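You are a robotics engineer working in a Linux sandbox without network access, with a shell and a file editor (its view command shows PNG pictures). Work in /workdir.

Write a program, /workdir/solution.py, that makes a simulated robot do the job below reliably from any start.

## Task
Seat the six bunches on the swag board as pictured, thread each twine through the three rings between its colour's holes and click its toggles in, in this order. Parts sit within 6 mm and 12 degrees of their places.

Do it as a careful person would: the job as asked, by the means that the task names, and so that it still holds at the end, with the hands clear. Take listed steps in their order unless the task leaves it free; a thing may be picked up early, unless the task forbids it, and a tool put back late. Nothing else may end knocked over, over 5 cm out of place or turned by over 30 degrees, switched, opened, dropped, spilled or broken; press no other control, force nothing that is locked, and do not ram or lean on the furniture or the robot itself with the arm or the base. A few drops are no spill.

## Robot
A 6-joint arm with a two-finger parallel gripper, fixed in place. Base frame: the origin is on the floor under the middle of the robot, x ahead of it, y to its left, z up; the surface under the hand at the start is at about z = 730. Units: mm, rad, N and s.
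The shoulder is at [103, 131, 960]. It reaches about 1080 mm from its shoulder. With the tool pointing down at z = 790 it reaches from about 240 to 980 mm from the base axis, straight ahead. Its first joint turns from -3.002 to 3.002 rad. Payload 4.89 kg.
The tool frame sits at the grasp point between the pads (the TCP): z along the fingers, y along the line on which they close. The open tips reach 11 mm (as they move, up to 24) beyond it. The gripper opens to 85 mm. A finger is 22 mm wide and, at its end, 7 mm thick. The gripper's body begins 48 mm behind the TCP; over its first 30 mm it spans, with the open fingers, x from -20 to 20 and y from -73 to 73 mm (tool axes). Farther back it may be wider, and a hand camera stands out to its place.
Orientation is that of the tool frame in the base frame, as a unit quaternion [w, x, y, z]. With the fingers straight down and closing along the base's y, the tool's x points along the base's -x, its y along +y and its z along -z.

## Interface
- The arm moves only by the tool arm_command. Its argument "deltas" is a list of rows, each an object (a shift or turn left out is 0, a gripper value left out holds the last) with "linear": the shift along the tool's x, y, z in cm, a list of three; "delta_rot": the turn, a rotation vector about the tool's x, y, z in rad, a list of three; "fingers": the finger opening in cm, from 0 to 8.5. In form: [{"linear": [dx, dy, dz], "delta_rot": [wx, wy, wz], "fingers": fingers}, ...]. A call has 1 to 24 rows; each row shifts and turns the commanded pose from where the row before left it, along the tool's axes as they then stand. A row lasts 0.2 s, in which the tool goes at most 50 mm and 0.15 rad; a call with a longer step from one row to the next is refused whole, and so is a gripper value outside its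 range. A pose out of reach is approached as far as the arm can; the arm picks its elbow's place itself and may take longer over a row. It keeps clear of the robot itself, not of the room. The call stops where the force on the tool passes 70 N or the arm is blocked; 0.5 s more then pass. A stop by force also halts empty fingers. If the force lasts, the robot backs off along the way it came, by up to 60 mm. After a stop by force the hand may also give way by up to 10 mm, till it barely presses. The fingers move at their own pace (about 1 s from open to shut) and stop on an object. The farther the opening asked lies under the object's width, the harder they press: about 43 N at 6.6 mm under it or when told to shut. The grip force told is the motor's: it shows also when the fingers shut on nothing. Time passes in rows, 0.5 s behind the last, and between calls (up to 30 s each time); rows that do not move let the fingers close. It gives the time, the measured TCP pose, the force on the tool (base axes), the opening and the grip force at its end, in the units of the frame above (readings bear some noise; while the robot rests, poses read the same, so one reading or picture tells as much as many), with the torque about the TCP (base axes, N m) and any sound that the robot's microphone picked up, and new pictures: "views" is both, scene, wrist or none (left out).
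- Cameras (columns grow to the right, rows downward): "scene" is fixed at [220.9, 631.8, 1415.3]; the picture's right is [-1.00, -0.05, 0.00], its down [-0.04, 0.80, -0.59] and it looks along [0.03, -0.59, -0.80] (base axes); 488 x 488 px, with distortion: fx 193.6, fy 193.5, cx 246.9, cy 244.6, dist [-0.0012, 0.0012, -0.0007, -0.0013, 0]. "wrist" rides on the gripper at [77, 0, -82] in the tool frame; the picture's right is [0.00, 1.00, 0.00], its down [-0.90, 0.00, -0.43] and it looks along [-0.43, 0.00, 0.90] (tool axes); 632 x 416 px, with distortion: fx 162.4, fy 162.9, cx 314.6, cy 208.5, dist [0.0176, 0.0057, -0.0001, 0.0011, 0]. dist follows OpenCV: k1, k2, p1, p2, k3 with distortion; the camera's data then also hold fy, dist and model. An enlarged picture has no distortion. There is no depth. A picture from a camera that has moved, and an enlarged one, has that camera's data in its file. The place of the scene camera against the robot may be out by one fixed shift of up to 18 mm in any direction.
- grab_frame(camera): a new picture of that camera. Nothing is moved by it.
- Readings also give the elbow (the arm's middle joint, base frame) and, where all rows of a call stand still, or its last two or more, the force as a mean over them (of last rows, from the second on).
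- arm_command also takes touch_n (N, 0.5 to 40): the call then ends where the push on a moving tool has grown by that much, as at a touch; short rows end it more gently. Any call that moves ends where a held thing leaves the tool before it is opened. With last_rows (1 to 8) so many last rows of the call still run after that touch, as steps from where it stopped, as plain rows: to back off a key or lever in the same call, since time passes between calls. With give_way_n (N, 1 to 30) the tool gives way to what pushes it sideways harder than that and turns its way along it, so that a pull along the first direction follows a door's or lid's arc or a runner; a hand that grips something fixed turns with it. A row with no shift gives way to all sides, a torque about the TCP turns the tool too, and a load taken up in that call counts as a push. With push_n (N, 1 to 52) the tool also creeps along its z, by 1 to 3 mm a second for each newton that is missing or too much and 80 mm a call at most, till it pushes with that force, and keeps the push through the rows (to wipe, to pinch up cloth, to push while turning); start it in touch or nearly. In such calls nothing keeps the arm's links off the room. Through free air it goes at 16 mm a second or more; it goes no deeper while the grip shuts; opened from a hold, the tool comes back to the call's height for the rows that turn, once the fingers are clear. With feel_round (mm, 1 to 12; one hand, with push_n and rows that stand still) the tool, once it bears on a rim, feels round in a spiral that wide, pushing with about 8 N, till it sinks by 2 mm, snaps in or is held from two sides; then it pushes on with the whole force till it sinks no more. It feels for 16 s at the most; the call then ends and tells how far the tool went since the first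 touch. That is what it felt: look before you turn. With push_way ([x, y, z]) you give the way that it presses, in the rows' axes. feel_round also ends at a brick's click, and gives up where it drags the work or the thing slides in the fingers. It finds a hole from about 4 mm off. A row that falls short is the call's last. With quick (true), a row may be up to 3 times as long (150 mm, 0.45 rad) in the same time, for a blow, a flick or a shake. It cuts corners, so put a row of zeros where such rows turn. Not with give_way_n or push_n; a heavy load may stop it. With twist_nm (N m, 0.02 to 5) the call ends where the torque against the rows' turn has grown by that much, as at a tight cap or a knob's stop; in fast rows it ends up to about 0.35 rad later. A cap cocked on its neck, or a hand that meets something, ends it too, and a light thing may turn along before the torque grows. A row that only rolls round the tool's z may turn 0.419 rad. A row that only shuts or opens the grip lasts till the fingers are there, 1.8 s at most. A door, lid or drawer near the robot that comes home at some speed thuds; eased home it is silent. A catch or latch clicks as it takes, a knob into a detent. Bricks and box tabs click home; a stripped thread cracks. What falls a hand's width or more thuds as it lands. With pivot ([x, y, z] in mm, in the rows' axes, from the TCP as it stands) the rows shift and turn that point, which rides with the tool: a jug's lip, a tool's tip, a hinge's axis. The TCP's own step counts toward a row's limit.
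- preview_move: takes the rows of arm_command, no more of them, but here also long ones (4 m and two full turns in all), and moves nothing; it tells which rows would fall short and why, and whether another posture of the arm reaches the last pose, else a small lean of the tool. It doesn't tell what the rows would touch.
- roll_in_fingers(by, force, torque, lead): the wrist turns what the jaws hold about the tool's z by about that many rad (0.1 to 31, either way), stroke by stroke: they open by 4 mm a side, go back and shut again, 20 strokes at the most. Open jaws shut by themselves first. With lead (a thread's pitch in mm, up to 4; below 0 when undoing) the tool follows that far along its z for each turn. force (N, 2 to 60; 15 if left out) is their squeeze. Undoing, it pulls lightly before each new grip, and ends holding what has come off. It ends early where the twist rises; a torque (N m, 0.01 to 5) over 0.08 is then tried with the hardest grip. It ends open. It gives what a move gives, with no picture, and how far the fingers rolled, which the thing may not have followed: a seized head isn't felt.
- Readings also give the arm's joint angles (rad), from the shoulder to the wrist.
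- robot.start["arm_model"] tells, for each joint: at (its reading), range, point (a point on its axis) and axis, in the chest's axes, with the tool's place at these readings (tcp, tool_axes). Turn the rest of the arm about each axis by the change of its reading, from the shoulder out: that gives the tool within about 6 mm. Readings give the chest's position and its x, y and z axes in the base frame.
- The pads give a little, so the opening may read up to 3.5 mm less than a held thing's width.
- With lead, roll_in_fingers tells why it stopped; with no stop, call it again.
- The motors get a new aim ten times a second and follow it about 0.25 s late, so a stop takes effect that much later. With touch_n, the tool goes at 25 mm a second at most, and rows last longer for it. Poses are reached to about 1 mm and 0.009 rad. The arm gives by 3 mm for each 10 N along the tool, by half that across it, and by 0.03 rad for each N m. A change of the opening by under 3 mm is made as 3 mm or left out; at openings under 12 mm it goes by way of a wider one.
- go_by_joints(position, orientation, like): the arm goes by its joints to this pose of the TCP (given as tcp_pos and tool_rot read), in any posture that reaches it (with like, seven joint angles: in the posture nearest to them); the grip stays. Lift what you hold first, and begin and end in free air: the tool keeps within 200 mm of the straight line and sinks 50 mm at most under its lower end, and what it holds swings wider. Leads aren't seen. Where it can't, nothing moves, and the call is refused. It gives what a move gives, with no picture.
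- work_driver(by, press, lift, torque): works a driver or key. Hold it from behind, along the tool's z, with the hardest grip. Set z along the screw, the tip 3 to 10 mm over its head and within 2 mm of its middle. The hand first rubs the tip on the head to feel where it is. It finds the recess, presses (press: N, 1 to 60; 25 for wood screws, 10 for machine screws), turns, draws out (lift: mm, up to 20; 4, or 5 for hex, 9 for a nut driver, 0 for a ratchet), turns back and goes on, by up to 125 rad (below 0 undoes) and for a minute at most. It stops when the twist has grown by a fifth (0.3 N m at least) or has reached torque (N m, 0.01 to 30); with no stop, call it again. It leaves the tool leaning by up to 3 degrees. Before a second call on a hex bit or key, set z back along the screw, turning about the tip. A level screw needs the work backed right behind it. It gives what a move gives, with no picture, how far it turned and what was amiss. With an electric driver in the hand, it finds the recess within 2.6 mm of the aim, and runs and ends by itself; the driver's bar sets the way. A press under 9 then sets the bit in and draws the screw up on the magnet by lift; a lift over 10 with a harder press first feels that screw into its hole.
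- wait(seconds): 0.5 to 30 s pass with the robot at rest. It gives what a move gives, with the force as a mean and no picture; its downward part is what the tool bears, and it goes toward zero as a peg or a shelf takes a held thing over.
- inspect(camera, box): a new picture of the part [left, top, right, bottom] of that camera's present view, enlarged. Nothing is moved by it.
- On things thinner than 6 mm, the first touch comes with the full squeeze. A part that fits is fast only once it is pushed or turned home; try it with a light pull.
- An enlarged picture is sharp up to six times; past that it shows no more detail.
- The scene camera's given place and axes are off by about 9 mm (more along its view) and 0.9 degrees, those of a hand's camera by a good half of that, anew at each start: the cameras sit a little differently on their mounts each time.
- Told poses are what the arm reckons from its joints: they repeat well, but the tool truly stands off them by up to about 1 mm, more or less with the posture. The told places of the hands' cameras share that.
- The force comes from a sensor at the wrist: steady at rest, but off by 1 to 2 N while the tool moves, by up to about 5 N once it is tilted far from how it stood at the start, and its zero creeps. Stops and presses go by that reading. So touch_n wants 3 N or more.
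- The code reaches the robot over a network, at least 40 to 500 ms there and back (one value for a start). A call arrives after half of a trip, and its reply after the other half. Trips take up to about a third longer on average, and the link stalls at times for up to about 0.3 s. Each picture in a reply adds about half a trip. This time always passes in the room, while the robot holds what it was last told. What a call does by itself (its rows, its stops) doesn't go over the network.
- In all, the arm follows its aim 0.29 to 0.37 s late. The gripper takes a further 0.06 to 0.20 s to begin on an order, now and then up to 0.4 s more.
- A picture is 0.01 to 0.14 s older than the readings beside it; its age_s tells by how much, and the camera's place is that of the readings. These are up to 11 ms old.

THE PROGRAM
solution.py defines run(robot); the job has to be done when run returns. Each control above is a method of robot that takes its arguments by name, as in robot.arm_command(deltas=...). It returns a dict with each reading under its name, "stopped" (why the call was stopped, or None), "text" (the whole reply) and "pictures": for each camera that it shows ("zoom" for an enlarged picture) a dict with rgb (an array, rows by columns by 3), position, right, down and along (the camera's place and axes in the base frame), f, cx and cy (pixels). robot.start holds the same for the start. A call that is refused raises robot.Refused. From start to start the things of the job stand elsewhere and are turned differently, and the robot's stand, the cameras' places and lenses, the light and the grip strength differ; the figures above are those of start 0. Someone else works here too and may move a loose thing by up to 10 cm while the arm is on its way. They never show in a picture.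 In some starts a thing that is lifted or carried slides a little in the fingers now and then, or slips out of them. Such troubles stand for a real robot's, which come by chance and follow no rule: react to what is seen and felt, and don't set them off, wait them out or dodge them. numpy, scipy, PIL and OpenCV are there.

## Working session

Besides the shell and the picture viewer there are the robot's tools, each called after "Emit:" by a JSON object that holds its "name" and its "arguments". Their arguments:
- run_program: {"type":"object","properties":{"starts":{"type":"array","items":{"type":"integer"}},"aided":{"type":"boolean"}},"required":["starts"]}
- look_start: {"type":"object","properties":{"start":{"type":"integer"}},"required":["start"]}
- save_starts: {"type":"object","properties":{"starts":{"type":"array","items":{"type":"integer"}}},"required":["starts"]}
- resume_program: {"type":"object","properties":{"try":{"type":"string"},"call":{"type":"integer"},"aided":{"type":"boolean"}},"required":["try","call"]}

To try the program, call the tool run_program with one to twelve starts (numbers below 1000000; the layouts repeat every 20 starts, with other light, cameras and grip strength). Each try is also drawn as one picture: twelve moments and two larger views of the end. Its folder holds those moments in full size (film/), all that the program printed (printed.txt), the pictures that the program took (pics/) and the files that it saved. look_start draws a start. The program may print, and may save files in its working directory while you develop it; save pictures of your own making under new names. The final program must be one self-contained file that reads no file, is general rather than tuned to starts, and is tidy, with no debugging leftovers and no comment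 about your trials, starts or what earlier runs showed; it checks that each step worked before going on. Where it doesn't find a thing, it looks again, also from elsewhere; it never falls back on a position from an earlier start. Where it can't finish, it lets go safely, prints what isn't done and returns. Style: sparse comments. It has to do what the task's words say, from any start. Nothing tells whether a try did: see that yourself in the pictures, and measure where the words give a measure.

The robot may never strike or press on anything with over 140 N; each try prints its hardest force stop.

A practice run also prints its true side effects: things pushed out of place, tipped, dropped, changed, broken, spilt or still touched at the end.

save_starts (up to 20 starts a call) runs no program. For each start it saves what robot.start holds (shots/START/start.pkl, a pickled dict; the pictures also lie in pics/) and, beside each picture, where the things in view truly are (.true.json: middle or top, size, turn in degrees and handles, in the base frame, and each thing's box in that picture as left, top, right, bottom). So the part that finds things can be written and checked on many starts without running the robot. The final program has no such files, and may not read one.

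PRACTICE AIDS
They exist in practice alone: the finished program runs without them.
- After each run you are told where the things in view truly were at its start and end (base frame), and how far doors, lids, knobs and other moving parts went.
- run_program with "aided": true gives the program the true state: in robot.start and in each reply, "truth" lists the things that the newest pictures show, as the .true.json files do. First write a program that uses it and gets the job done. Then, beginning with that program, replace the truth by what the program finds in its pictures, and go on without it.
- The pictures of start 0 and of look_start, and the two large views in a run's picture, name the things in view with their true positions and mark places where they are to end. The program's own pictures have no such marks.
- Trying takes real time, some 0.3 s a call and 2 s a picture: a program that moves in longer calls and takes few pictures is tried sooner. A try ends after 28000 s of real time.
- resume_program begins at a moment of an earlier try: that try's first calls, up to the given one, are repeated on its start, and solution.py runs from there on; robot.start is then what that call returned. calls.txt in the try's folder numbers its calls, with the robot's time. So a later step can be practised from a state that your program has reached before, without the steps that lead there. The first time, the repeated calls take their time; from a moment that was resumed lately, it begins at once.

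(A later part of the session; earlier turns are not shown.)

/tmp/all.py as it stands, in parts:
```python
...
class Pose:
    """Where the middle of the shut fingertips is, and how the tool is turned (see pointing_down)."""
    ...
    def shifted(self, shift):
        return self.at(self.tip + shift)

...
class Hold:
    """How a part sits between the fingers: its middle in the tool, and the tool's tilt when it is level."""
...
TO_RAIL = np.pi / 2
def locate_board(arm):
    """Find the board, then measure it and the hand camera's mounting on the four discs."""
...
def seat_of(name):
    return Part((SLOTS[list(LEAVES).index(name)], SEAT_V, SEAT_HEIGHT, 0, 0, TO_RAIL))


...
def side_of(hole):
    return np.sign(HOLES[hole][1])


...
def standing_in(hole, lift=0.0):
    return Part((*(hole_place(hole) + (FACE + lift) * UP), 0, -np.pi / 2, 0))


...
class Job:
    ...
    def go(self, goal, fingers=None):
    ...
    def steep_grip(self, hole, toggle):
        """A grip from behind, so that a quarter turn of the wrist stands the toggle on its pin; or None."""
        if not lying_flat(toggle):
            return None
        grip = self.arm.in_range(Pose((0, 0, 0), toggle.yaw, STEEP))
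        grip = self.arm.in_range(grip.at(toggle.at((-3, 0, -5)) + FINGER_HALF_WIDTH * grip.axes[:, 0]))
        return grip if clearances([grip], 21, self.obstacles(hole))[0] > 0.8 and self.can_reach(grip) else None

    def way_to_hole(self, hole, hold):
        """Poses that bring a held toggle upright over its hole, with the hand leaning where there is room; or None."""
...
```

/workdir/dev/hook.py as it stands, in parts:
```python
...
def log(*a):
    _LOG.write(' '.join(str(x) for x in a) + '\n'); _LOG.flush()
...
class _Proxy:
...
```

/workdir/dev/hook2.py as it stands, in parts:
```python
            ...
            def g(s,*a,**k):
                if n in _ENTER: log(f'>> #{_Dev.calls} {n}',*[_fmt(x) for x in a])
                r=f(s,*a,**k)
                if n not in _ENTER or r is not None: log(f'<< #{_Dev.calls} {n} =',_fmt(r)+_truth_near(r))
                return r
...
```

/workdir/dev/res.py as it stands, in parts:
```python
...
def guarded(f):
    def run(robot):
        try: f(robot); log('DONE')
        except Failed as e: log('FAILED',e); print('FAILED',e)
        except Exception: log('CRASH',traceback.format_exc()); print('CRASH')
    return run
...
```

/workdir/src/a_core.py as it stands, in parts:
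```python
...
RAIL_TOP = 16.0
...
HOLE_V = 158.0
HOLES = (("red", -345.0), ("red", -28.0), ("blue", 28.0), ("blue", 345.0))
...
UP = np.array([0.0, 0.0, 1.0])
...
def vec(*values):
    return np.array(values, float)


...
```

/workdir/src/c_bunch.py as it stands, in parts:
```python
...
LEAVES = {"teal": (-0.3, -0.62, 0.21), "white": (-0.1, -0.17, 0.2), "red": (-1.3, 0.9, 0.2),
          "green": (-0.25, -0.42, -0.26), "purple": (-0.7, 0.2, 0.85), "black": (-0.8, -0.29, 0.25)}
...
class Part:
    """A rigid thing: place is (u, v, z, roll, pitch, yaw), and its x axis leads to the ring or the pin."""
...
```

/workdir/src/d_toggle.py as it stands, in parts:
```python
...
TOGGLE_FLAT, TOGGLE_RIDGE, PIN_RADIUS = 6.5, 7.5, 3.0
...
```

```bash
cd /workdir && cat dev/inj.py; sed -n 140,200p src/d_toggle.py; cat src/g_locate.py | head -150
```

```text
_carry=Job.carry
class _Inj: rng=None; p=0.08; left=8
def _carry2(s,*goals,**k):
    a=s.arm
    if _Inj.rng is None: _Inj.rng=np.random.default_rng(int(a.robot.start['pictures']['wrist']['rgb'].sum())+int(open('/workdir/dev/seed').read()))
    if a.opening>2 and _Inj.left>0 and 'touch_n' not in k and _Inj.rng.random()<_Inj.p:
        poses=a.route(list(map(a.in_range,goals)),6.0,0.06); i=int(_Inj.rng.integers(1,len(poses))); _Inj.left-=1
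        sub=poses[1:i+1]; a.move(*(sub[::-1][::3][::-1]),step=20)
        log('DROP at',a.pose.tip,np.degrees(a.pose.angles),_who())
        a.set_fingers(a.opening+9); a.move(a.aim.shifted(8*UP)); a.set_fingers(0)
        return False
    return _carry(s,*goals,**k)
Job.carry=_carry2
_run=run
def run(robot):
    t0=time.process_time(); jobs=[]
    init=Job.__init__
    def i2(s,r): jobs.append(s); init(s,r)
    Job.__init__=i2
    try:
        _run(_Proxy(robot)); log('DONE' if not jobs[0].left_to_do() else 'FAILED '+str(jobs[0].left_to_do()))
    except Exception:
        log('CRASH',traceback.format_exc()); print('CRASH')
    job=jobs[0]; a=job.arm
    log('FRAME',a.frame.origin.round(2).tolist(),np.degrees(a.frame.yaw),a.mount.round(4).tolist(),'cpu',time.process_time()-t0)
    for s in (-1,1):
        job.go(Pose((200*s,20,150),TO_RAIL)); a.look(vec((410*s,-100,0),(0,170,0)),20)
    log('END',things())
    for floor in (floor_under(toggle.middle), RAIL_TOP):
        if abs(toggle.middle[2] - floor - TOGGLE_FLAT - 0.5) < 3.0 and abs(toggle.pitch) < 0.14:
            return Part((*toggle.middle[:2], floor + TOGGLE_FLAT, 0, 0, toggle.yaw), toggle.score)
    return None


def end_for_end(toggle):
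    """The same body with its pin where the twine is."""
    return Part((*toggle.at((FACE + REAR, 0, 0)), -toggle.roll, -toggle.pitch, toggle.yaw + np.pi), toggle.score)


def toggle_at_spot(views, evidence, spot):
    """The toggle near a spot seen in the first view, whatever its height and direction."""
    match = ToggleMatch(views, evidence, spot)
    ray = (views[0].eye - spot) / (views[0].eye - spot)[2]
    places = vec(*[(*(spot + ray * (z - spot[2]) + along * vec(np.cos(yaw), np.sin(yaw), 0)), 0, pitch, yaw)
                   for z, pitch in ((floor_under(spot) + 6.5, 0), (12, -0.4), (12, 0.4), (17, -0.8), (17, 0.8),
                                    (21, 0), (31, -1.5))
                   for yaw in np.radians(np.arange(0, 360, 15)) for along in (-7, 0, 7)])
    first = fit_toggle(match, places[np.argmax(match(places))])
    second = fit_toggle(match, end_for_end(first).place, 2.0)
    toggle = max(first, second, key=lambda part: match(part.place[None])[0] + 2 * match.sense(part.place))
    if flat := lying_flat(toggle):
        return Part(search(match, flat.place, vec(1, 1, 0, 0, 0, 0.05), 6, 60)[0], toggle.score)
    return toggle


# ---------------------------------------------------------------- measuring the board

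TO_RAIL = np.pi / 2


def locate_board(arm):
    """Find the board, then measure it and the hand camera's mounting on the four discs."""
    views = [View(picture, Frame()) for picture in arm.robot.start["pictures"].values()]
    for attempt in range(4):
        for guess in board_guesses(views):
            arm.use_frame(guess)
            arm.move(Pose((40 * attempt, 0, 230 + 30 * attempt), TO_RAIL), fingers=30)
            ends = vec((-470, HOLE_V, RAIL_TOP), (0, HOLE_V, RAIL_TOP), (470, HOLE_V, RAIL_TOP))
            frame = frame_from_discs([arm.look(ends[:2], 60), arm.look(ends[1:], 60)], guess)
            if frame is not None:
                arm.use_frame(frame)
                if measure_board(arm):
                    return
            views.append(View(arm.look().picture, Frame()))
        views.append(View(arm.robot.grab_frame(camera="scene")["pictures"]["scene"], Frame()))
    raise Failed("the swag board was not found")


def measure_board(arm):
    middle = vec(0, HOLE_V, RAIL_TOP)
    stations = [((1, 2), Pose.viewing(middle, 250, TO_RAIL)),
                ((0,), Pose.viewing(hole_place(0), 160, TO_RAIL)),
                ((1, 2), Pose.viewing(middle, 175, 0.15, 0.2, -0.45)),
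                ((1, 2), Pose.viewing(middle, 150, TO_RAIL, -0.2)),
                ((1, 2), Pose.viewing(middle, 175, np.pi - 0.15, 0.2, -0.45)),
                ((3,), Pose.viewing(hole_place(3), 160, TO_RAIL))]
    sightings = []
    for holes, station in stations:
        arm.move(station)
        view = arm.look([hole_place(hole) for hole in holes], 28)
        for hole in holes:
            sightings += [(view.picture, hole, rim) for place, rim in find_discs(view, HOLES[hole][0])
                          if np.linalg.norm(place - hole_place(hole)) < 25]
    if len(sightings) < 8 or not {0, 3} & {hole for _, hole, _ in sightings}:
        return False
    frame, mount, misfit = calibrate(sightings, arm.frame)
    if misfit > 0.6:
        return False
    arm.mount = mount
    arm.use_frame(frame)
    return True
```

```bash
cd /workdir && cat > dev/e13.py <<'EOF'
def _go(robot):
    job=Job(_Proxy(robot)); a=job.arm
    locate_board(a)
    job.bunches={n:seat_of(n) for n in LEAVES}
    for hole in range(4):
        side=side_of(hole); outer=abs(HOLES[hole][1])>300
        rail=vec(side*51,HOLE_V-1.5,RAIL_TOP)
        if outer: places=[(vec(side*355,v,0),t) for v,t in ((60,0.9),(10,0.4),(60,1.5),(40,2.3),(20,3.0),(30,-0.2))]
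        else: places=[(rail,0.6),(rail,np.pi/2),(vec(side*12,50,0),0.3),(vec(0,50,0),-1.0),(vec(0,30,0),3.1)]
        job.toggles={h:standing_in(h) for h in range(4) if h!=hole}
        out=[]
        for spot,t in places:
            job.go(Pose((*spot[:2],80),TO_RAIL),fingers=21)
            res=''
            for d in (-0.2,0.2,0):
                part=Part((*(spot+TOGGLE_FLAT*UP),0,0,TO_RAIL+side*t+d)); g=job.steep_grip(hole,part); res+='-' if g is None else 'g'
            if g is not None:
                hold=Hold(g,part); job.go(g.shifted(24*UP))
                res+='W' if job.way_to_hole(hole,hold) is not None else 'x'
            else: res+=' '
            out.append(res)
        log('LAND',hole,' | '.join(out))
    log('AT',a.frame.origin.round(),np.degrees(a.frame.yaw).round(),a.shoulder)
    job.go(Pose((0,0,180),TO_RAIL))
run=guarded(_go)
EOF
dev/mk e13
```

```text
(no output)
```

Emit:
{"name": "run_program", "arguments": {"starts": [0,1,2,3,4,5,6,7,8,9], "aided": true}}

```text
start 0: the program ran to its end; ended at 240 s after 166 calls; force stops 0; side effects: none; picture: runs/054_start0/film.png
truly, at the start (base frame, mm): ringed willow bunch middle [539.0, -366.0, 759.0], turned 45.0 degrees; ringed bud bunch middle [688.0, -218.0, 759.0], turned 45.0 degrees; ringed berry bunch middle [391.0, -515.0, 759.0], turned 45.0 degrees; ringed fern bunch middle [762.0, -143.0, 759.0], turned 45.0 degrees; ringed heather bunch middle [465.0, -440.0, 759.0], turned 45.0 degrees; ringed eucalyptus bunch middle [614.0, -292.0, 759.0], turned 45.0 degrees; red twine middle [251.0, -520.0, 743.0]; blue twine middle [767.0, -3.0, 743.0]; blue toggle middle [881.0, -86.0, 747.0], turned 45.0 degrees; blue toggle middle [850.0, -117.0, 747.0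], turned 45.0 degrees; swag board middle [509.0, -262.0, 743.0], turned 45.0 degrees
truly, at the end (base frame, mm): ringed willow bunch middle [539.0, -366.0, 759.0], turned 45.0 degrees; ringed bud bunch middle [688.0, -218.0, 759.0], turned 45.0 degrees; ringed berry bunch middle [391.0, -515.0, 759.0], turned 45.0 degrees; ringed fern bunch middle [762.0, -143.0, 759.0], turned 45.0 degrees; ringed heather bunch middle [465.0, -440.0, 759.0], turned 45.0 degrees; ringed eucalyptus bunch middle [614.0, -292.0, 759.0], turned 45.0 degrees; red twine middle [251.0, -520.0, 743.0]; red toggle middle [333.0, -633.0, 747.0], turned 45.0 degrees; red toggle middle [364.0, -602.0, 747.0], turned 45.0 degrees; blue twine middle [767.0, -3.0, 743.0]; blue toggle middle [881.0, -86.0, 747.0], turned 45.0 degrees; blue toggle middle [850.0, -117.0, 747.0], turned 45.0 degrees; swag board middle [509.0, -262.0, 743.0], turned 45.0 degrees; swag leaflet middle [809.0, -485.0, 863.0], turned -146.0 degrees

start 1: the program ran to its end; ended at 215 s after 136 calls; force stops 0; side effects: none; picture: runs/054_start1/film.png
truly, at the start (base frame, mm): ringed willow bunch middle [610.0, -508.0, 759.0], turned 45.0 degrees; ringed bud bunch middle [759.0, -359.0, 759.0], turned 45.0 degrees; ringed berry bunch middle [462.0, -656.0, 759.0], turned 45.0 degrees; ringed fern bunch middle [833.0, -285.0, 759.0], turned 45.0 degrees; ringed heather bunch middle [536.0, -582.0, 759.0], turned 45.0 degrees; ringed eucalyptus bunch middle [684.0, -433.0, 759.0], turned 45.0 degrees; red twine middle [322.0, -661.0, 743.0]; red toggle middle [404.0, -775.0, 747.0], turned 45.0 degrees; red toggle middle [435.0, -744.0, 747.0], turned 45.0 degrees; blue twine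 middle [838.0, -145.0, 743.0]; blue toggle middle [951.0, -227.0, 747.0], turned 45.0 degrees; blue toggle middle [920.0, -258.0, 747.0], turned 45.0 degrees
truly, at the end (base frame, mm): ringed willow bunch middle [610.0, -508.0, 759.0], turned 45.0 degrees; ringed bud bunch middle [759.0, -359.0, 759.0], turned 45.0 degrees; ringed berry bunch middle [462.0, -656.0, 759.0], turned 45.0 degrees; ringed fern bunch middle [833.0, -285.0, 759.0], turned 45.0 degrees; ringed heather bunch middle [536.0, -582.0, 759.0], turned 45.0 degrees; ringed eucalyptus bunch middle [684.0, -433.0, 759.0], turned 45.0 degrees; red twine middle [322.0, -661.0, 743.0]; red toggle middle [404.0, -775.0, 747.0], turned 45.0 degrees; red toggle middle [435.0, -744.0, 747.0], turned 45.0 degrees; blue twine middle [838.0, -145.0, 743.0]; blue toggle middle [951.0, -227.0, 747.0], turned 45.0 degrees; blue toggle middle [920.0, -258.0, 747.0], turned 45.0 degrees; swag board middle [580.0, -403.0, 743.0], turned 45.0 degrees; swag leaflet middle [948.0, -596.0, 863.0], turned -129.0 degrees

start 2: the program ran to its end; ended at 179 s after 152 calls; force stops 0; side effects: none; picture: runs/054_start2/film.png
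truly, at the start (base frame, mm): ringed willow bunch middle [433.0, -472.0, 759.0], turned 45.0 degrees; ringed bud bunch middle [582.0, -324.0, 759.0], turned 45.0 degrees; ringed berry bunch middle [285.0, -621.0, 759.0], turned 45.0 degrees; ringed fern bunch middle [656.0, -249.0, 759.0], turned 45.0 degrees; ringed heather bunch middle [359.0, -546.0, 759.0], turned 45.0 degrees; ringed eucalyptus bunch middle [508.0, -398.0, 759.0], turned 45.0 degrees; red twine middle [145.0, -626.0, 743.0]; red toggle middle [227.0, -739.0, 747.0], turned 45.0 degrees; red toggle middle [258.0, -708.0, 747.0], turned 45.0 degrees; blue twine middle [661.0, -110.0, 743.0]; blue toggle middle [775.0, -192.0, 747.0], turned 45.0 degrees; blue toggle middle [743.0, -223.0, 747.0], turned 45.0 degrees; swag board middle [403.0, -368.0, 743.0], turned 45.0 degrees; swag leaflet middle [736.0, -586.0, 863.0], turned -144.0 degrees
truly, at the end (base frame, mm): ringed willow bunch middle [433.0, -472.0, 759.0], turned 45.0 degrees; ringed bud bunch middle [582.0, -324.0, 759.0], turned 45.0 degrees; ringed berry bunch middle [285.0, -621.0, 759.0], turned 45.0 degrees; ringed fern bunch middle [656.0, -249.0, 759.0], turned 45.0 degrees; ringed heather bunch middle [359.0, -546.0, 759.0], turned 45.0 degrees; ringed eucalyptus bunch middle [508.0, -398.0, 759.0], turned 45.0 degrees; red twine middle [145.0, -626.0, 743.0]; red toggle middle [227.0, -739.0, 747.0], turned 45.0 degrees; red toggle middle [258.0, -708.0, 747.0], turned 45.0 degrees; blue twine middle [661.0, -110.0, 743.0]; blue toggle middle [775.0, -192.0, 747.0], turned 45.0 degrees; blue toggle middle [743.0, -223.0, 747.0], turned 45.0 degrees; swag board middle [403.0, -368.0, 743.0], turned 45.0 degrees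; swag leaflet middle [736.0, -586.0, 863.0], turned -144.0 degrees

start 3: the program ran to its end; ended at 208 s after 136 calls; force stops 0; side effects: none; picture: runs/054_start3/film.png
truly, at the start (base frame, mm): ringed willow bunch middle [590.0, -78.0, 759.0], turned 90.0 degrees; ringed bud bunch middle [590.0, 132.0, 759.0], turned 90.0 degrees; ringed berry bunch middle [590.0, -288.0, 759.0], turned 90.0 degrees; ringed fern bunch middle [590.0, 238.0, 759.0], turned 90.0 degrees; ringed heather bunch middle [590.0, -182.0, 759.0], turned 90.0 degrees; ringed eucalyptus bunch middle [590.0, 28.0, 759.0], turned 90.0 degrees; red twine middle [495.0, -390.0, 743.0]; red toggle middle [633.0, -412.0, 747.0], turned 90.0 degrees; red toggle middle [633.0, -368.0, 747.0], turned 90.0 degrees; blue twine middle [495.0, 340.0, 743.0]; blue toggle middle [633.0, 362.0, 747.0], turned 90.0 degrees; blue toggle middle [633.0, 318.0, 747.0], turned 90.0 degrees; swag board middle [495.0, -25.0, 743.0], turned 90.0 degrees
truly, at the end (base frame, mm): ringed willow bunch middle [590.0, -78.0, 759.0], turned 90.0 degrees; ringed bud bunch middle [590.0, 132.0, 759.0], turned 90.0 degrees; ringed berry bunch middle [590.0, -288.0, 759.0], turned 90.0 degrees; ringed fern bunch middle [590.0, 238.0, 759.0], turned 90.0 degrees; ringed heather bunch middle [590.0, -182.0, 759.0], turned 90.0 degrees; ringed eucalyptus bunch middle [590.0, 28.0, 759.0], turned 90.0 degrees; red twine middle [495.0, -390.0, 743.0]; red toggle middle [633.0, -412.0, 747.0], turned 90.0 degrees; red toggle middle [633.0, -368.0, 747.0], turned 90.0 degrees; blue twine middle [495.0, 340.0, 743.0]; blue toggle middle [633.0, 362.0, 747.0], turned 90.0 degrees; blue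 toggle middle [633.0, 318.0, 747.0], turned 90.0 degrees; swag board middle [495.0, -25.0, 743.0], turned 90.0 degrees; swag leaflet middle [903.0, 13.0, 863.0], turned -79.0 degrees

start 4: the program ran to its end; ended at 277 s after 152 calls; force stops 0; side effects: none; picture: runs/054_start4/film.png
truly, at the start (base frame, mm): ringed willow bunch middle [610.0, -437.0, 759.0], turned 45.0 degrees; ringed bud bunch middle [759.0, -288.0, 759.0], turned 45.0 degrees; ringed berry bunch middle [462.0, -585.0, 759.0], turned 45.0 degrees; ringed fern bunch middle [833.0, -214.0, 759.0], turned 45.0 degrees; ringed heather bunch middle [536.0, -511.0, 759.0], turned 45.0 degrees; ringed eucalyptus bunch middle [684.0, -362.0, 759.0], turned 45.0 degrees; red twine middle [322.0, -590.0, 743.0]; red toggle middle [404.0, -704.0, 747.0], turned 45.0 degrees; red toggle middle [435.0, -673.0, 747.0], turned 45.0 degrees; blue twine middle [838.0, -74.0, 743.0]; blue toggle middle [951.0, -156.0, 747.0], turned 45.0 degrees; blue toggle middle [920.0, -187.0, 747.0], turned 45.0 degrees; swag board middle [580.0, -332.0, 743.0], turned 45.0 degrees
truly, at the end (base frame, mm): ringed willow bunch middle [610.0, -437.0, 759.0], turned 45.0 degrees; ringed bud bunch middle [759.0, -288.0, 759.0], turned 45.0 degrees; ringed berry bunch middle [462.0, -585.0, 759.0], turned 45.0 degrees; ringed fern bunch middle [833.0, -214.0, 759.0], turned 45.0 degrees; ringed heather bunch middle [536.0, -511.0, 759.0], turned 45.0 degrees; ringed eucalyptus bunch middle [684.0, -362.0, 759.0], turned 45.0 degrees; red twine middle [322.0, -590.0, 743.0]; red toggle middle [404.0, -704.0, 747.0], turned 45.0 degrees; red toggle middle [435.0, -673.0, 747.0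], turned 45.0 degrees; blue twine middle [838.0, -74.0, 743.0]; blue toggle middle [951.0, -156.0, 747.0], turned 45.0 degrees; blue toggle middle [920.0, -187.0, 747.0], turned 45.0 degrees; swag board middle [580.0, -332.0, 743.0], turned 45.0 degrees; swag leaflet middle [768.0, -663.0, 863.0], turned -126.0 degrees

start 5: the program ran to its end; ended at 253 s after 160 calls; force stops 0; side effects: none; picture: runs/054_start5/film.png
truly, at the start (base frame, mm): ringed willow bunch middle [504.0, -472.0, 759.0], turned 45.0 degrees; ringed bud bunch middle [653.0, -323.0, 759.0], turned 45.0 degrees; ringed berry bunch middle [356.0, -620.0, 759.0], turned 45.0 degrees; ringed fern bunch middle [727.0, -249.0, 759.0], turned 45.0 degrees; ringed heather bunch middle [430.0, -546.0, 759.0], turned 45.0 degrees; ringed eucalyptus bunch middle [578.0, -398.0, 759.0], turned 45.0 degrees; red twine middle [216.0, -626.0, 743.0]; red toggle middle [298.0, -739.0, 747.0], turned 45.0 degrees; red toggle middle [329.0, -708.0, 747.0], turned 45.0 degrees; blue twine middle [732.0, -109.0, 743.0]; blue toggle middle [845.0, -192.0, 747.0], turned 45.0 degrees; blue toggle middle [814.0, -223.0, 747.0], turned 45.0 degrees; swag board middle [474.0, -368.0, 743.0], turned 45.0 degrees
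truly, at the end (base frame, mm): ringed willow bunch middle [504.0, -472.0, 759.0], turned 45.0 degrees; ringed bud bunch middle [653.0, -323.0, 759.0], turned 45.0 degrees; ringed berry bunch middle [356.0, -620.0, 759.0], turned 45.0 degrees; ringed fern bunch middle [727.0, -249.0, 759.0], turned 45.0 degrees; ringed heather bunch middle [430.0, -546.0, 759.0], turned 45.0 degrees; ringed eucalyptus bunch middle [578.0, -398.0, 759.0], turned 45.0 degrees; red twine middle [216.0, -626.0, 743.0]; red toggle middle [298.0, -739.0, 747.0], turned 45.0 degrees; red toggle middle [329.0, -708.0, 747.0], turned 45.0 degrees; blue twine middle [732.0, -109.0, 743.0]; blue toggle middle [845.0, -192.0, 747.0], turned 45.0 degrees; blue toggle middle [814.0, -223.0, 747.0], turned 45.0 degrees; swag board middle [474.0, -368.0, 743.0], turned 45.0 degrees; swag leaflet middle [684.0, -733.0, 863.0], turned -140.0 degrees

start 6: the program ran to its end; ended at 208 s after 158 calls; force stops 0; side effects: none; picture: runs/054_start6/film.png
truly, at the start (base frame, mm): ringed willow bunch middle [539.0, -437.0, 759.0], turned 45.0 degrees; ringed bud bunch middle [688.0, -288.0, 759.0], turned 45.0 degrees; ringed berry bunch middle [391.0, -585.0, 759.0], turned 45.0 degrees; ringed fern bunch middle [762.0, -214.0, 759.0], turned 45.0 degrees; ringed heather bunch middle [465.0, -511.0, 759.0], turned 45.0 degrees; ringed eucalyptus bunch middle [614.0, -363.0, 759.0], turned 45.0 degrees; red twine middle [251.0, -590.0, 743.0]; red toggle middle [333.0, -704.0, 747.0], turned 45.0 degrees; red toggle middle [364.0, -673.0, 747.0], turned 45.0 degrees; blue twine middle [767.0, -74.0, 743.0]; blue toggle middle [881.0, -157.0, 747.0], turned 45.0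 degrees; blue toggle middle [850.0, -188.0, 747.0], turned 45.0 degrees; swag board middle [509.0, -332.0, 743.0], turned 45.0 degrees
truly, at the end (base frame, mm): ringed willow bunch middle [539.0, -437.0, 759.0], turned 45.0 degrees; ringed bud bunch middle [688.0, -288.0, 759.0], turned 45.0 degrees; ringed berry bunch middle [391.0, -585.0, 759.0], turned 45.0 degrees; ringed fern bunch middle [762.0, -214.0, 759.0], turned 45.0 degrees; ringed heather bunch middle [465.0, -511.0, 759.0], turned 45.0 degrees; ringed eucalyptus bunch middle [614.0, -363.0, 759.0], turned 45.0 degrees; red twine middle [251.0, -590.0, 743.0]; red toggle middle [333.0, -704.0, 747.0], turned 45.0 degrees; red toggle middle [364.0, -673.0, 747.0], turned 45.0 degrees; blue twine middle [767.0, -74.0, 743.0]; blue toggle middle [881.0, -157.0, 747.0], turned 45.0 degrees; blue toggle middle [850.0, -188.0, 747.0], turned 45.0 degrees; swag board middle [509.0, -332.0, 743.0], turned 45.0 degrees; swag leaflet middle [747.0, -616.0, 863.0], turned -128.0 degrees

start 7: the program ran to its end; ended at 204 s after 160 calls; force stops 0; side effects: none; picture: runs/054_start7/film.png
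truly, at the start (base frame, mm): ringed willow bunch middle [504.0, -472.0, 759.0], turned 45.0 degrees; ringed bud bunch middle [652.0, -324.0, 759.0], turned 45.0 degrees; ringed berry bunch middle [355.0, -621.0, 759.0], turned 45.0 degrees; ringed fern bunch middle [727.0, -249.0, 759.0], turned 45.0 degrees; ringed heather bunch middle [430.0, -546.0, 759.0], turned 45.0 degrees; ringed eucalyptus bunch middle [578.0, -398.0, 759.0], turned 45.0 degrees; red twine middle [216.0, -626.0, 743.0]; red toggle middle [298.0, -739.0, 747.0], turned 45.0 degrees; red toggle middle [329.0, -708.0, 747.0], turned 45.0 degrees; blue twine middle [732.0, -110.0, 743.0]; blue toggle middle [845.0, -192.0, 747.0], turned 45.0 degrees; blue toggle middle [814.0, -223.0, 747.0], turned 45.0 degrees; swag board middle [474.0, -368.0, 743.0], turned 45.0 degrees
truly, at the end (base frame, mm): ringed willow bunch middle [504.0, -472.0, 759.0], turned 45.0 degrees; ringed bud bunch middle [652.0, -324.0, 759.0], turned 45.0 degrees; ringed berry bunch middle [355.0, -621.0, 759.0], turned 45.0 degrees; ringed fern bunch middle [727.0, -249.0, 759.0], turned 45.0 degrees; ringed heather bunch middle [430.0, -546.0, 759.0], turned 45.0 degrees; ringed eucalyptus bunch middle [578.0, -398.0, 759.0], turned 45.0 degrees; red twine middle [216.0, -626.0, 743.0]; red toggle middle [298.0, -739.0, 747.0], turned 45.0 degrees; red toggle middle [329.0, -708.0, 747.0], turned 45.0 degrees; blue twine middle [732.0, -110.0, 743.0]; blue toggle middle [845.0, -192.0, 747.0], turned 45.0 degrees; blue toggle middle [814.0, -223.0, 747.0], turned 45.0 degrees; swag board middle [474.0, -368.0, 743.0], turned 45.0 degrees; swag leaflet middle [711.0, -678.0, 863.0], turned -149.0 degrees

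start 8: the program ran to its end; ended at 217 s after 148 calls; force stops 0; side effects: none; picture: runs/054_start8/film.png
truly, at the start (base frame, mm): ringed willow bunch middle [575.0, -543.0, 759.0], turned 45.0 degrees; ringed bud bunch middle [723.0, -394.0, 759.0], turned 45.0 degrees; ringed berry bunch middle [426.0, -691.0, 759.0], turned 45.0 degrees; ringed fern bunch middle [816.0, -318.0, 759.0], turned 51.0 degrees; ringed heather bunch middle [500.0, -617.0, 759.0], turned 45.0 degrees; ringed eucalyptus bunch middle [649.0, -469.0, 759.0], turned 45.0 degrees; red twine middle [286.0, -696.0, 743.0]; red toggle middle [369.0, -810.0, 747.0], turned 45.0 degrees; red toggle middle [400.0, -779.0, 747.0], turned 45.0 degrees; blue twine middle [802.0, -180.0, 743.0]; blue toggle middle [916.0, -263.0, 747.0], turned 45.0 degrees; blue toggle middle [885.0, -294.0, 747.0], turned 45.0 degrees; swag board middle [544.0, -438.0, 743.0], turned 45.0 degrees
truly, at the end (base frame, mm): ringed willow bunch middle [575.0, -543.0, 759.0], turned 45.0 degrees; ringed bud bunch middle [723.0, -394.0, 759.0], turned 45.0 degrees; ringed berry bunch middle [426.0, -691.0, 759.0], turned 45.0 degrees; ringed fern bunch middle [816.0, -318.0, 759.0], turned 51.0 degrees; ringed heather bunch middle [500.0, -617.0, 759.0], turned 45.0 degrees; ringed eucalyptus bunch middle [649.0, -469.0, 759.0], turned 45.0 degrees; red twine middle [286.0, -696.0, 743.0]; red toggle middle [369.0, -810.0, 747.0], turned 45.0 degrees; red toggle middle [400.0, -779.0, 747.0], turned 45.0 degrees; blue twine middle [802.0, -180.0, 743.0]; blue toggle middle [916.0, -263.0, 747.0], turned 45.0 degrees; blue toggle middle [885.0, -294.0, 747.0], turned 45.0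 degrees; swag board middle [544.0, -438.0, 743.0], turned 45.0 degrees; swag leaflet middle [879.0, -642.0, 863.0], turned -119.0 degrees

start 9: the program ran to its end; ended at 236 s after 136 calls; force stops 0; side effects: none; picture: runs/054_start9/film.png
truly, at the start (base frame, mm): ringed willow bunch middle [610.0, -507.0, 759.0], turned 45.0 degrees; ringed bud bunch middle [759.0, -359.0, 759.0], turned 45.0 degrees; ringed berry bunch middle [462.0, -656.0, 759.0], turned 45.0 degrees; ringed fern bunch middle [833.0, -284.0, 759.0], turned 45.0 degrees; ringed heather bunch middle [536.0, -582.0, 759.0], turned 45.0 degrees; ringed eucalyptus bunch middle [684.0, -433.0, 759.0], turned 45.0 degrees; red twine middle [322.0, -661.0, 743.0]; red toggle middle [404.0, -774.0, 747.0], turned 45.0 degrees; red toggle middle [435.0, -743.0, 747.0], turned 45.0 degrees; blue twine middle [838.0, -145.0, 743.0]; blue toggle middle [951.0, -227.0, 747.0], turned 45.0 degrees; blue toggle middle [920.0, -258.0, 747.0], turned 45.0 degrees
truly, at the end (base frame, mm): ringed willow bunch middle [610.0, -507.0, 759.0], turned 45.0 degrees; ringed bud bunch middle [759.0, -359.0, 759.0], turned 45.0 degrees; ringed berry bunch middle [462.0, -656.0, 759.0], turned 45.0 degrees; ringed fern bunch middle [833.0, -284.0, 759.0], turned 45.0 degrees; ringed heather bunch middle [536.0, -582.0, 759.0], turned 45.0 degrees; ringed eucalyptus bunch middle [684.0, -433.0, 759.0], turned 45.0 degrees; red twine middle [322.0, -661.0, 743.0]; red toggle middle [404.0, -774.0, 747.0], turned 45.0 degrees; red toggle middle [435.0, -743.0, 747.0], turned 45.0 degrees; blue twine middle [838.0, -145.0, 743.0]; blue toggle middle [951.0, -227.0, 747.0],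 turned 45.0 degrees; blue toggle middle [920.0, -258.0, 747.0], turned 45.0 degrees; swag board middle [580.0, -403.0, 743.0], turned 45.0 degrees; swag leaflet middle [806.0, -766.0, 863.0], turned -140.0 degrees
```

Emit:
{"name": "run_program", "arguments": {"starts": [10,11,12,13,14,15,16,17,18,19], "aided": true}}

```text
start 10: the program ran to its end; ended at 244 s after 142 calls; force stops 0; side effects: none; picture: runs/055_start10/film.png
truly, at the start (base frame, mm): ringed willow bunch middle [590.0, 72.0, 759.0], turned 90.0 degrees; ringed bud bunch middle [590.0, 282.0, 759.0], turned 90.0 degrees; ringed berry bunch middle [590.0, -138.0, 759.0], turned 90.0 degrees; ringed fern bunch middle [590.0, 388.0, 759.0], turned 90.0 degrees; ringed heather bunch middle [590.0, -32.0, 759.0], turned 90.0 degrees; ringed eucalyptus bunch middle [590.0, 178.0, 759.0], turned 90.0 degrees; red twine middle [495.0, -240.0, 743.0]; red toggle middle [633.0, -262.0, 747.0], turned 90.0 degrees; red toggle middle [633.0, -218.0, 747.0], turned 90.0 degrees; blue twine middle [495.0, 490.0, 743.0]; blue toggle middle [633.0, 512.0, 747.0], turned 90.0 degrees; blue toggle middle [633.0, 468.0, 747.0], turned 90.0 degrees; swag board middle [495.0, 125.0, 743.0], turned 90.0 degrees; swag leaflet middle [868.0, 55.0, 863.0], turned -91.0 degrees
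truly, at the end (base frame, mm): ringed willow bunch middle [590.0, 72.0, 759.0], turned 90.0 degrees; ringed bud bunch middle [590.0, 282.0, 759.0], turned 90.0 degrees; ringed berry bunch middle [590.0, -138.0, 759.0], turned 90.0 degrees; ringed fern bunch middle [590.0, 388.0, 759.0], turned 90.0 degrees; ringed heather bunch middle [590.0, -32.0, 759.0], turned 90.0 degrees; ringed eucalyptus bunch middle [590.0, 178.0, 759.0], turned 90.0 degrees; red twine middle [495.0, -240.0, 743.0]; red toggle middle [633.0, -262.0, 747.0], turned 90.0 degrees; red toggle middle [633.0, -218.0, 747.0], turned 90.0 degrees; blue twine middle [495.0, 490.0, 743.0]; blue toggle middle [633.0, 512.0, 747.0], turned 90.0 degrees; blue toggle middle [633.0, 468.0, 747.0], turned 90.0 degrees; swag board middle [495.0, 125.0, 743.0], turned 90.0 degrees; swag leaflet middle [868.0, 55.0, 863.0], turned -91.0 degrees

start 11: the program ran to its end; ended at 191 s after 152 calls; force stops 0; side effects: none; picture: runs/055_start11/film.png
truly, at the start (base frame, mm): ringed willow bunch middle [433.0, -472.0, 759.0], turned 45.0 degrees; ringed bud bunch middle [582.0, -324.0, 759.0], turned 45.0 degrees; ringed berry bunch middle [285.0, -621.0, 759.0], turned 45.0 degrees; ringed fern bunch middle [656.0, -249.0, 759.0], turned 45.0 degrees; ringed heather bunch middle [359.0, -546.0, 759.0], turned 45.0 degrees; ringed eucalyptus bunch middle [508.0, -398.0, 759.0], turned 45.0 degrees; red twine middle [145.0, -626.0, 743.0]; red toggle middle [258.0, -708.0, 747.0], turned 45.0 degrees; blue twine middle [661.0, -110.0, 743.0]; blue toggle middle [775.0, -192.0, 747.0], turned 45.0 degrees; blue toggle middle [743.0, -223.0, 747.0], turned 45.0 degrees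; swag board middle [403.0, -368.0, 743.0], turned 45.0 degrees; swag leaflet middle [708.0, -589.0, 863.0], turned -133.0 degrees
truly, at the end (base frame, mm): ringed willow bunch middle [433.0, -472.0, 759.0], turned 45.0 degrees; ringed bud bunch middle [582.0, -324.0, 759.0], turned 45.0 degrees; ringed berry bunch middle [285.0, -621.0, 759.0], turned 45.0 degrees; ringed fern bunch middle [656.0, -249.0, 759.0], turned 45.0 degrees; ringed heather bunch middle [359.0, -546.0, 759.0], turned 45.0 degrees; ringed eucalyptus bunch middle [508.0, -398.0, 759.0], turned 45.0 degrees; red twine middle [145.0, -626.0, 743.0]; red toggle middle [227.0, -739.0, 747.0], turned 45.0 degrees; red toggle middle [258.0, -708.0, 747.0], turned 45.0 degrees; blue twine middle [661.0, -110.0, 743.0]; blue toggle middle [775.0, -192.0, 747.0], turned 45.0 degrees; blue toggle middle [743.0, -223.0, 747.0], turned 45.0 degrees; swag board middle [403.0, -368.0, 743.0], turned 45.0 degrees; swag leaflet middle [708.0, -589.0, 863.0], turned -133.0 degrees

start 12: the program ran to its end; ended at 222 s after 152 calls; force stops 0; side effects: none; picture: runs/055_start12/film.png
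truly, at the start (base frame, mm): ringed willow bunch middle [575.0, -472.0, 759.0], turned 45.0 degrees; ringed bud bunch middle [723.0, -323.0, 759.0], turned 45.0 degrees; ringed berry bunch middle [426.0, -620.0, 759.0], turned 45.0 degrees; ringed fern bunch middle [798.0, -249.0, 759.0], turned 45.0 degrees; ringed heather bunch middle [501.0, -546.0, 759.0], turned 45.0 degrees; ringed eucalyptus bunch middle [649.0, -398.0, 759.0], turned 45.0 degrees; red twine middle [287.0, -626.0, 743.0]; red toggle middle [400.0, -708.0, 747.0], turned 45.0 degrees; blue twine middle [803.0, -109.0, 743.0]; blue toggle middle [916.0, -192.0, 747.0], turned 45.0 degrees; blue toggle middle [885.0, -223.0, 747.0], turned 45.0 degrees; swag board middle [545.0, -367.0, 743.0], turned 45.0 degrees
truly, at the end (base frame, mm): ringed willow bunch middle [575.0, -472.0, 759.0], turned 45.0 degrees; ringed bud bunch middle [723.0, -323.0, 759.0], turned 45.0 degrees; ringed berry bunch middle [426.0, -620.0, 759.0], turned 45.0 degrees; ringed fern bunch middle [798.0, -249.0, 759.0], turned 45.0 degrees; ringed heather bunch middle [501.0, -546.0, 759.0], turned 45.0 degrees; ringed eucalyptus bunch middle [649.0, -398.0, 759.0], turned 45.0 degrees; red twine middle [287.0, -626.0, 743.0]; red toggle middle [369.0, -739.0, 747.0], turned 45.0 degrees; red toggle middle [400.0, -708.0, 747.0], turned 45.0 degrees; blue twine middle [803.0, -109.0, 743.0]; blue toggle middle [916.0, -192.0, 747.0], turned 45.0 degrees; blue toggle middle [885.0, -223.0, 747.0], turned 45.0 degrees; swag board middle [545.0, -367.0, 743.0], turned 45.0 degrees; swag leaflet middle [766.0, -711.0, 863.0], turned -146.0 degrees

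start 13: the program ran to its end; ended at 189 s after 152 calls; force stops 0; side effects: none; picture: runs/055_start13/film.png
truly, at the start (base frame, mm): ringed willow bunch middle [469.0, -437.0, 759.0], turned 45.0 degrees; ringed bud bunch middle [617.0, -288.0, 759.0], turned 45.0 degrees; ringed berry bunch middle [320.0, -585.0, 759.0], turned 45.0 degrees; ringed fern bunch middle [691.0, -214.0, 759.0], turned 45.0 degrees; ringed heather bunch middle [394.0, -511.0, 759.0], turned 45.0 degrees; ringed eucalyptus bunch middle [543.0, -363.0, 759.0], turned 45.0 degrees; red twine middle [180.0, -590.0, 743.0]; blue twine middle [696.0, -74.0, 743.0]; blue toggle middle [810.0, -157.0, 747.0], turned 45.0 degrees; blue toggle middle [779.0, -188.0, 747.0], turned 45.0 degrees; swag board middle [438.0, -332.0, 743.0], turned 45.0 degrees; bud posy middle [856.0, 216.0, 806.0], turned -135.0 degrees
truly, at the end (base frame, mm): ringed willow bunch middle [469.0, -437.0, 759.0], turned 45.0 degrees; ringed bud bunch middle [617.0, -288.0, 759.0], turned 45.0 degrees; ringed berry bunch middle [320.0, -585.0, 759.0], turned 45.0 degrees; ringed fern bunch middle [691.0, -214.0, 759.0], turned 45.0 degrees; ringed heather bunch middle [394.0, -511.0, 759.0], turned 45.0 degrees; ringed eucalyptus bunch middle [543.0, -363.0, 759.0], turned 45.0 degrees; red twine middle [180.0, -590.0, 743.0]; red toggle middle [263.0, -704.0, 747.0], turned 45.0 degrees; red toggle middle [294.0, -673.0, 747.0], turned 45.0 degrees; blue twine middle [696.0, -74.0, 743.0]; blue toggle middle [810.0, -157.0, 747.0], turned 45.0 degrees; blue toggle middle [779.0, -188.0, 747.0], turned 45.0 degrees; swag board middle [438.0, -332.0, 743.0], turned 45.0 degrees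; swag leaflet middle [648.0, -713.0, 863.0], turned -128.0 degrees

start 14: the program ran to its end; ended at 216 s after 160 calls; force stops 0; side effects: none; picture: runs/055_start14/film.png
truly, at the start (base frame, mm): ringed willow bunch middle [469.0, -507.0, 759.0], turned 45.0 degrees; ringed bud bunch middle [617.0, -359.0, 759.0], turned 45.0 degrees; ringed berry bunch middle [320.0, -656.0, 759.0], turned 45.0 degrees; ringed fern bunch middle [691.0, -284.0, 759.0], turned 45.0 degrees; ringed heather bunch middle [395.0, -582.0, 759.0], turned 45.0 degrees; ringed eucalyptus bunch middle [543.0, -433.0, 759.0], turned 45.0 degrees; red twine middle [180.0, -661.0, 743.0]; red toggle middle [263.0, -774.0, 747.0], turned 45.0 degrees; red toggle middle [294.0, -743.0, 747.0], turned 45.0 degrees; blue twine middle [696.0, -145.0, 743.0]; blue toggle middle [810.0, -227.0, 747.0], turned 45.0 degrees; blue toggle middle [779.0, -258.0, 747.0], turned 45.0 degrees; swag board middle [439.0, -403.0, 743.0], turned 45.0 degrees
truly, at the end (base frame, mm): ringed willow bunch middle [469.0, -507.0, 759.0], turned 45.0 degrees; ringed bud bunch middle [617.0, -359.0, 759.0], turned 45.0 degrees; ringed berry bunch middle [320.0, -656.0, 759.0], turned 45.0 degrees; ringed fern bunch middle [691.0, -284.0, 759.0], turned 45.0 degrees; ringed heather bunch middle [395.0, -582.0, 759.0], turned 45.0 degrees; ringed eucalyptus bunch middle [543.0, -433.0, 759.0], turned 45.0 degrees; red twine middle [180.0, -661.0, 743.0]; red toggle middle [263.0, -774.0, 747.0], turned 45.0 degrees; red toggle middle [294.0, -743.0, 747.0], turned 45.0 degrees; blue twine middle [696.0, -145.0, 743.0]; blue toggle middle [810.0, -227.0, 747.0], turned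 45.0 degrees; blue toggle middle [779.0, -258.0, 747.0], turned 45.0 degrees; swag board middle [439.0, -403.0, 743.0], turned 45.0 degrees; swag leaflet middle [735.0, -672.0, 863.0], turned -126.0 degrees

start 15: the program ran to its end; ended at 274 s after 136 calls; force stops 0; side effects: none; picture: runs/055_start15/film.png
truly, at the start (base frame, mm): ringed willow bunch middle [610.0, -507.0, 759.0], turned 45.0 degrees; ringed bud bunch middle [759.0, -359.0, 759.0], turned 45.0 degrees; ringed berry bunch middle [462.0, -656.0, 759.0], turned 45.0 degrees; ringed fern bunch middle [833.0, -284.0, 759.0], turned 45.0 degrees; ringed heather bunch middle [536.0, -582.0, 759.0], turned 45.0 degrees; ringed eucalyptus bunch middle [684.0, -433.0, 759.0], turned 45.0 degrees; red twine middle [322.0, -661.0, 743.0]; red toggle middle [404.0, -774.0, 747.0], turned 45.0 degrees; red toggle middle [435.0, -743.0, 747.0], turned 45.0 degrees; blue twine middle [838.0, -145.0, 743.0]; blue toggle middle [951.0, -227.0, 747.0], turned 45.0 degrees; blue toggle middle [920.0, -258.0, 747.0], turned 45.0 degrees; swag board middle [580.0, -403.0, 743.0], turned 45.0 degrees
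truly, at the end (base frame, mm): ringed willow bunch middle [610.0, -507.0, 759.0], turned 45.0 degrees; ringed bud bunch middle [759.0, -359.0, 759.0], turned 45.0 degrees; ringed berry bunch middle [462.0, -656.0, 759.0], turned 45.0 degrees; ringed fern bunch middle [833.0, -284.0, 759.0], turned 45.0 degrees; ringed heather bunch middle [536.0, -582.0, 759.0], turned 45.0 degrees; ringed eucalyptus bunch middle [684.0, -433.0, 759.0], turned 45.0 degrees; red twine middle [322.0, -661.0, 743.0]; red toggle middle [404.0, -774.0, 747.0], turned 45.0 degrees; red toggle middle [435.0, -743.0, 747.0], turned 45.0 degrees; blue twine middle [838.0, -145.0, 743.0]; blue toggle middle [951.0, -227.0, 747.0], turned 45.0 degrees; blue toggle middle [920.0, -258.0, 747.0], turned 45.0 degrees; swag board middle [580.0, -403.0, 743.0], turned 45.0 degrees

start 16: the program ran to its end; ended at 268 s after 164 calls; force stops 0; side effects: none; picture: runs/055_start16/film.png
truly, at the start (base frame, mm): ringed willow bunch middle [575.0, -401.0, 759.0], turned 45.0 degrees; ringed bud bunch middle [723.0, -253.0, 759.0], turned 45.0 degrees; ringed berry bunch middle [464.0, -579.0, 759.0], turned -125.0 degrees; ringed fern bunch middle [797.0, -179.0, 759.0], turned 45.0 degrees; ringed heather bunch middle [500.0, -476.0, 759.0], turned 45.0 degrees; ringed eucalyptus bunch middle [649.0, -327.0, 759.0], turned 45.0 degrees; red twine middle [286.0, -555.0, 743.0]; red toggle middle [369.0, -668.0, 747.0], turned 45.0 degrees; red toggle middle [400.0, -637.0, 747.0], turned 45.0 degrees; blue twine middle [802.0, -39.0, 743.0]; blue toggle middle [916.0, -121.0, 747.0], turned 45.0 degrees; blue toggle middle [885.0, -152.0, 747.0], turned 45.0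 degrees; swag board middle [544.0, -297.0, 743.0], turned 45.0 degrees
truly, at the end (base frame, mm): ringed willow bunch middle [575.0, -401.0, 759.0], turned 45.0 degrees; ringed bud bunch middle [723.0, -253.0, 759.0], turned 45.0 degrees; ringed berry bunch middle [464.0, -579.0, 759.0], turned -125.0 degrees; ringed fern bunch middle [797.0, -179.0, 759.0], turned 45.0 degrees; ringed heather bunch middle [500.0, -476.0, 759.0], turned 45.0 degrees; ringed eucalyptus bunch middle [649.0, -327.0, 759.0], turned 45.0 degrees; red twine middle [286.0, -555.0, 743.0]; red toggle middle [369.0, -668.0, 747.0], turned 45.0 degrees; red toggle middle [400.0, -637.0, 747.0], turned 45.0 degrees; blue twine middle [802.0, -39.0, 743.0]; blue toggle middle [916.0, -121.0, 747.0], turned 45.0 degrees; blue toggle middle [885.0, -152.0, 747.0], turned 45.0 degrees; swag board middle [544.0, -297.0, 743.0], turned 45.0 degrees; swag leaflet middle [776.0, -659.0, 863.0], turned -132.0 degrees

start 17: the program ran to its end; ended at 251 s after 158 calls; force stops 0; side effects: none; picture: runs/055_start17/film.png
truly, at the start (base frame, mm): ringed willow bunch middle [539.0, -437.0, 759.0], turned 45.0 degrees; ringed bud bunch middle [688.0, -288.0, 759.0], turned 45.0 degrees; ringed berry bunch middle [391.0, -585.0, 759.0], turned 45.0 degrees; ringed fern bunch middle [762.0, -214.0, 759.0], turned 45.0 degrees; ringed heather bunch middle [465.0, -511.0, 759.0], turned 45.0 degrees; ringed eucalyptus bunch middle [614.0, -363.0, 759.0], turned 45.0 degrees; red twine middle [251.0, -590.0, 743.0]; red toggle middle [333.0, -704.0, 747.0], turned 45.0 degrees; red toggle middle [364.0, -673.0, 747.0], turned 45.0 degrees; blue twine middle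 [767.0, -74.0, 743.0]; blue toggle middle [881.0, -157.0, 747.0], turned 45.0 degrees; blue toggle middle [850.0, -188.0, 747.0], turned 45.0 degrees
truly, at the end (base frame, mm): ringed willow bunch middle [539.0, -437.0, 759.0], turned 45.0 degrees; ringed bud bunch middle [688.0, -288.0, 759.0], turned 45.0 degrees; ringed berry bunch middle [391.0, -585.0, 759.0], turned 45.0 degrees; ringed fern bunch middle [762.0, -214.0, 759.0], turned 45.0 degrees; ringed heather bunch middle [465.0, -511.0, 759.0], turned 45.0 degrees; ringed eucalyptus bunch middle [614.0, -363.0, 759.0], turned 45.0 degrees; red twine middle [251.0, -590.0, 743.0]; red toggle middle [333.0, -704.0, 747.0], turned 45.0 degrees; red toggle middle [364.0, -673.0, 747.0], turned 45.0 degrees; blue twine middle [767.0, -74.0, 743.0]; blue toggle middle [881.0, -157.0, 747.0], turned 45.0 degrees; blue toggle middle [850.0, -188.0, 747.0], turned 45.0 degrees; swag board middle [509.0, -332.0, 743.0], turned 45.0 degrees; swag leaflet middle [828.0, -571.0, 863.0], turned -145.0 degrees

start 18: the program ran to its end; ended at 224 s after 158 calls; force stops 0; side effects: none; picture: runs/055_start18/film.png
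truly, at the start (base frame, mm): ringed willow bunch middle [539.0, -437.0, 759.0], turned 45.0 degrees; ringed bud bunch middle [688.0, -288.0, 759.0], turned 45.0 degrees; ringed berry bunch middle [391.0, -585.0, 759.0], turned 45.0 degrees; ringed fern bunch middle [823.0, -248.0, 759.0], turned -135.0 degrees; ringed heather bunch middle [465.0, -511.0, 759.0], turned 45.0 degrees; ringed eucalyptus bunch middle [614.0, -363.0, 759.0], turned 45.0 degrees; red twine middle [251.0, -590.0, 743.0]; red toggle middle [333.0, -704.0, 747.0], turned 45.0 degrees; red toggle middle [364.0, -673.0, 747.0], turned 45.0 degrees; blue twine middle [767.0, -74.0, 743.0]; blue toggle middle [881.0, -157.0, 747.0], turned 45.0 degrees; blue toggle middle [850.0, -188.0, 747.0], turned 45.0 degrees
truly, at the end (base frame, mm): ringed willow bunch middle [539.0, -437.0, 759.0], turned 45.0 degrees; ringed bud bunch middle [688.0, -288.0, 759.0], turned 45.0 degrees; ringed berry bunch middle [391.0, -585.0, 759.0], turned 45.0 degrees; ringed fern bunch middle [823.0, -248.0, 759.0], turned -135.0 degrees; ringed heather bunch middle [465.0, -511.0, 759.0], turned 45.0 degrees; ringed eucalyptus bunch middle [614.0, -363.0, 759.0], turned 45.0 degrees; red twine middle [251.0, -590.0, 743.0]; red toggle middle [333.0, -704.0, 747.0], turned 45.0 degrees; red toggle middle [364.0, -673.0, 747.0], turned 45.0 degrees; blue twine middle [767.0, -74.0, 743.0]; blue toggle middle [881.0, -157.0, 747.0], turned 45.0 degrees; blue toggle middle [850.0, -188.0, 747.0], turned 45.0 degrees; swag board middle [509.0, -332.0, 743.0], turned 45.0 degrees; swag leaflet middle [712.0, -656.0, 863.0], turned -128.0 degrees

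start 19: the program ran to its end; ended at 235 s after 152 calls; force stops 0; side effects: none; picture: runs/055_start19/film.png
truly, at the start (base frame, mm): ringed willow bunch middle [504.0, -401.0, 759.0], turned 45.0 degrees; ringed bud bunch middle [652.0, -253.0, 759.0], turned 45.0 degrees; ringed berry bunch middle [355.0, -550.0, 759.0], turned 45.0 degrees; ringed fern bunch middle [727.0, -179.0, 759.0], turned 45.0 degrees; ringed heather bunch middle [430.0, -476.0, 759.0], turned 45.0 degrees; ringed eucalyptus bunch middle [578.0, -327.0, 759.0], turned 45.0 degrees; red twine middle [216.0, -555.0, 743.0]; red toggle middle [298.0, -668.0, 747.0], turned 45.0 degrees; red toggle middle [329.0, -637.0, 747.0], turned 45.0 degrees; blue twine middle [732.0, -39.0, 743.0]; blue toggle middle [845.0, -121.0, 747.0], turned 45.0 degrees; blue toggle middle [814.0, -152.0, 747.0], turned 45.0 degrees; swag board middle [474.0, -297.0, 743.0], turned 45.0 degrees
truly, at the end (base frame, mm): ringed willow bunch middle [504.0, -401.0, 759.0], turned 45.0 degrees; ringed bud bunch middle [652.0, -253.0, 759.0], turned 45.0 degrees; ringed berry bunch middle [355.0, -550.0, 759.0], turned 45.0 degrees; ringed fern bunch middle [727.0, -179.0, 759.0], turned 45.0 degrees; ringed heather bunch middle [430.0, -476.0, 759.0], turned 45.0 degrees; ringed eucalyptus bunch middle [578.0, -327.0, 759.0], turned 45.0 degrees; red twine middle [216.0, -555.0, 743.0]; red toggle middle [298.0, -668.0, 747.0], turned 45.0 degrees; red toggle middle [329.0, -637.0, 747.0], turned 45.0 degrees; blue twine middle [732.0, -39.0, 743.0]; blue toggle middle [845.0, -121.0, 747.0], turned 45.0 degrees; blue toggle middle [814.0, -152.0, 747.0], turned 45.0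 degrees; swag board middle [474.0, -297.0, 743.0], turned 45.0 degrees; swag leaflet middle [825.0, -484.0, 863.0], turned -117.0 degrees
```

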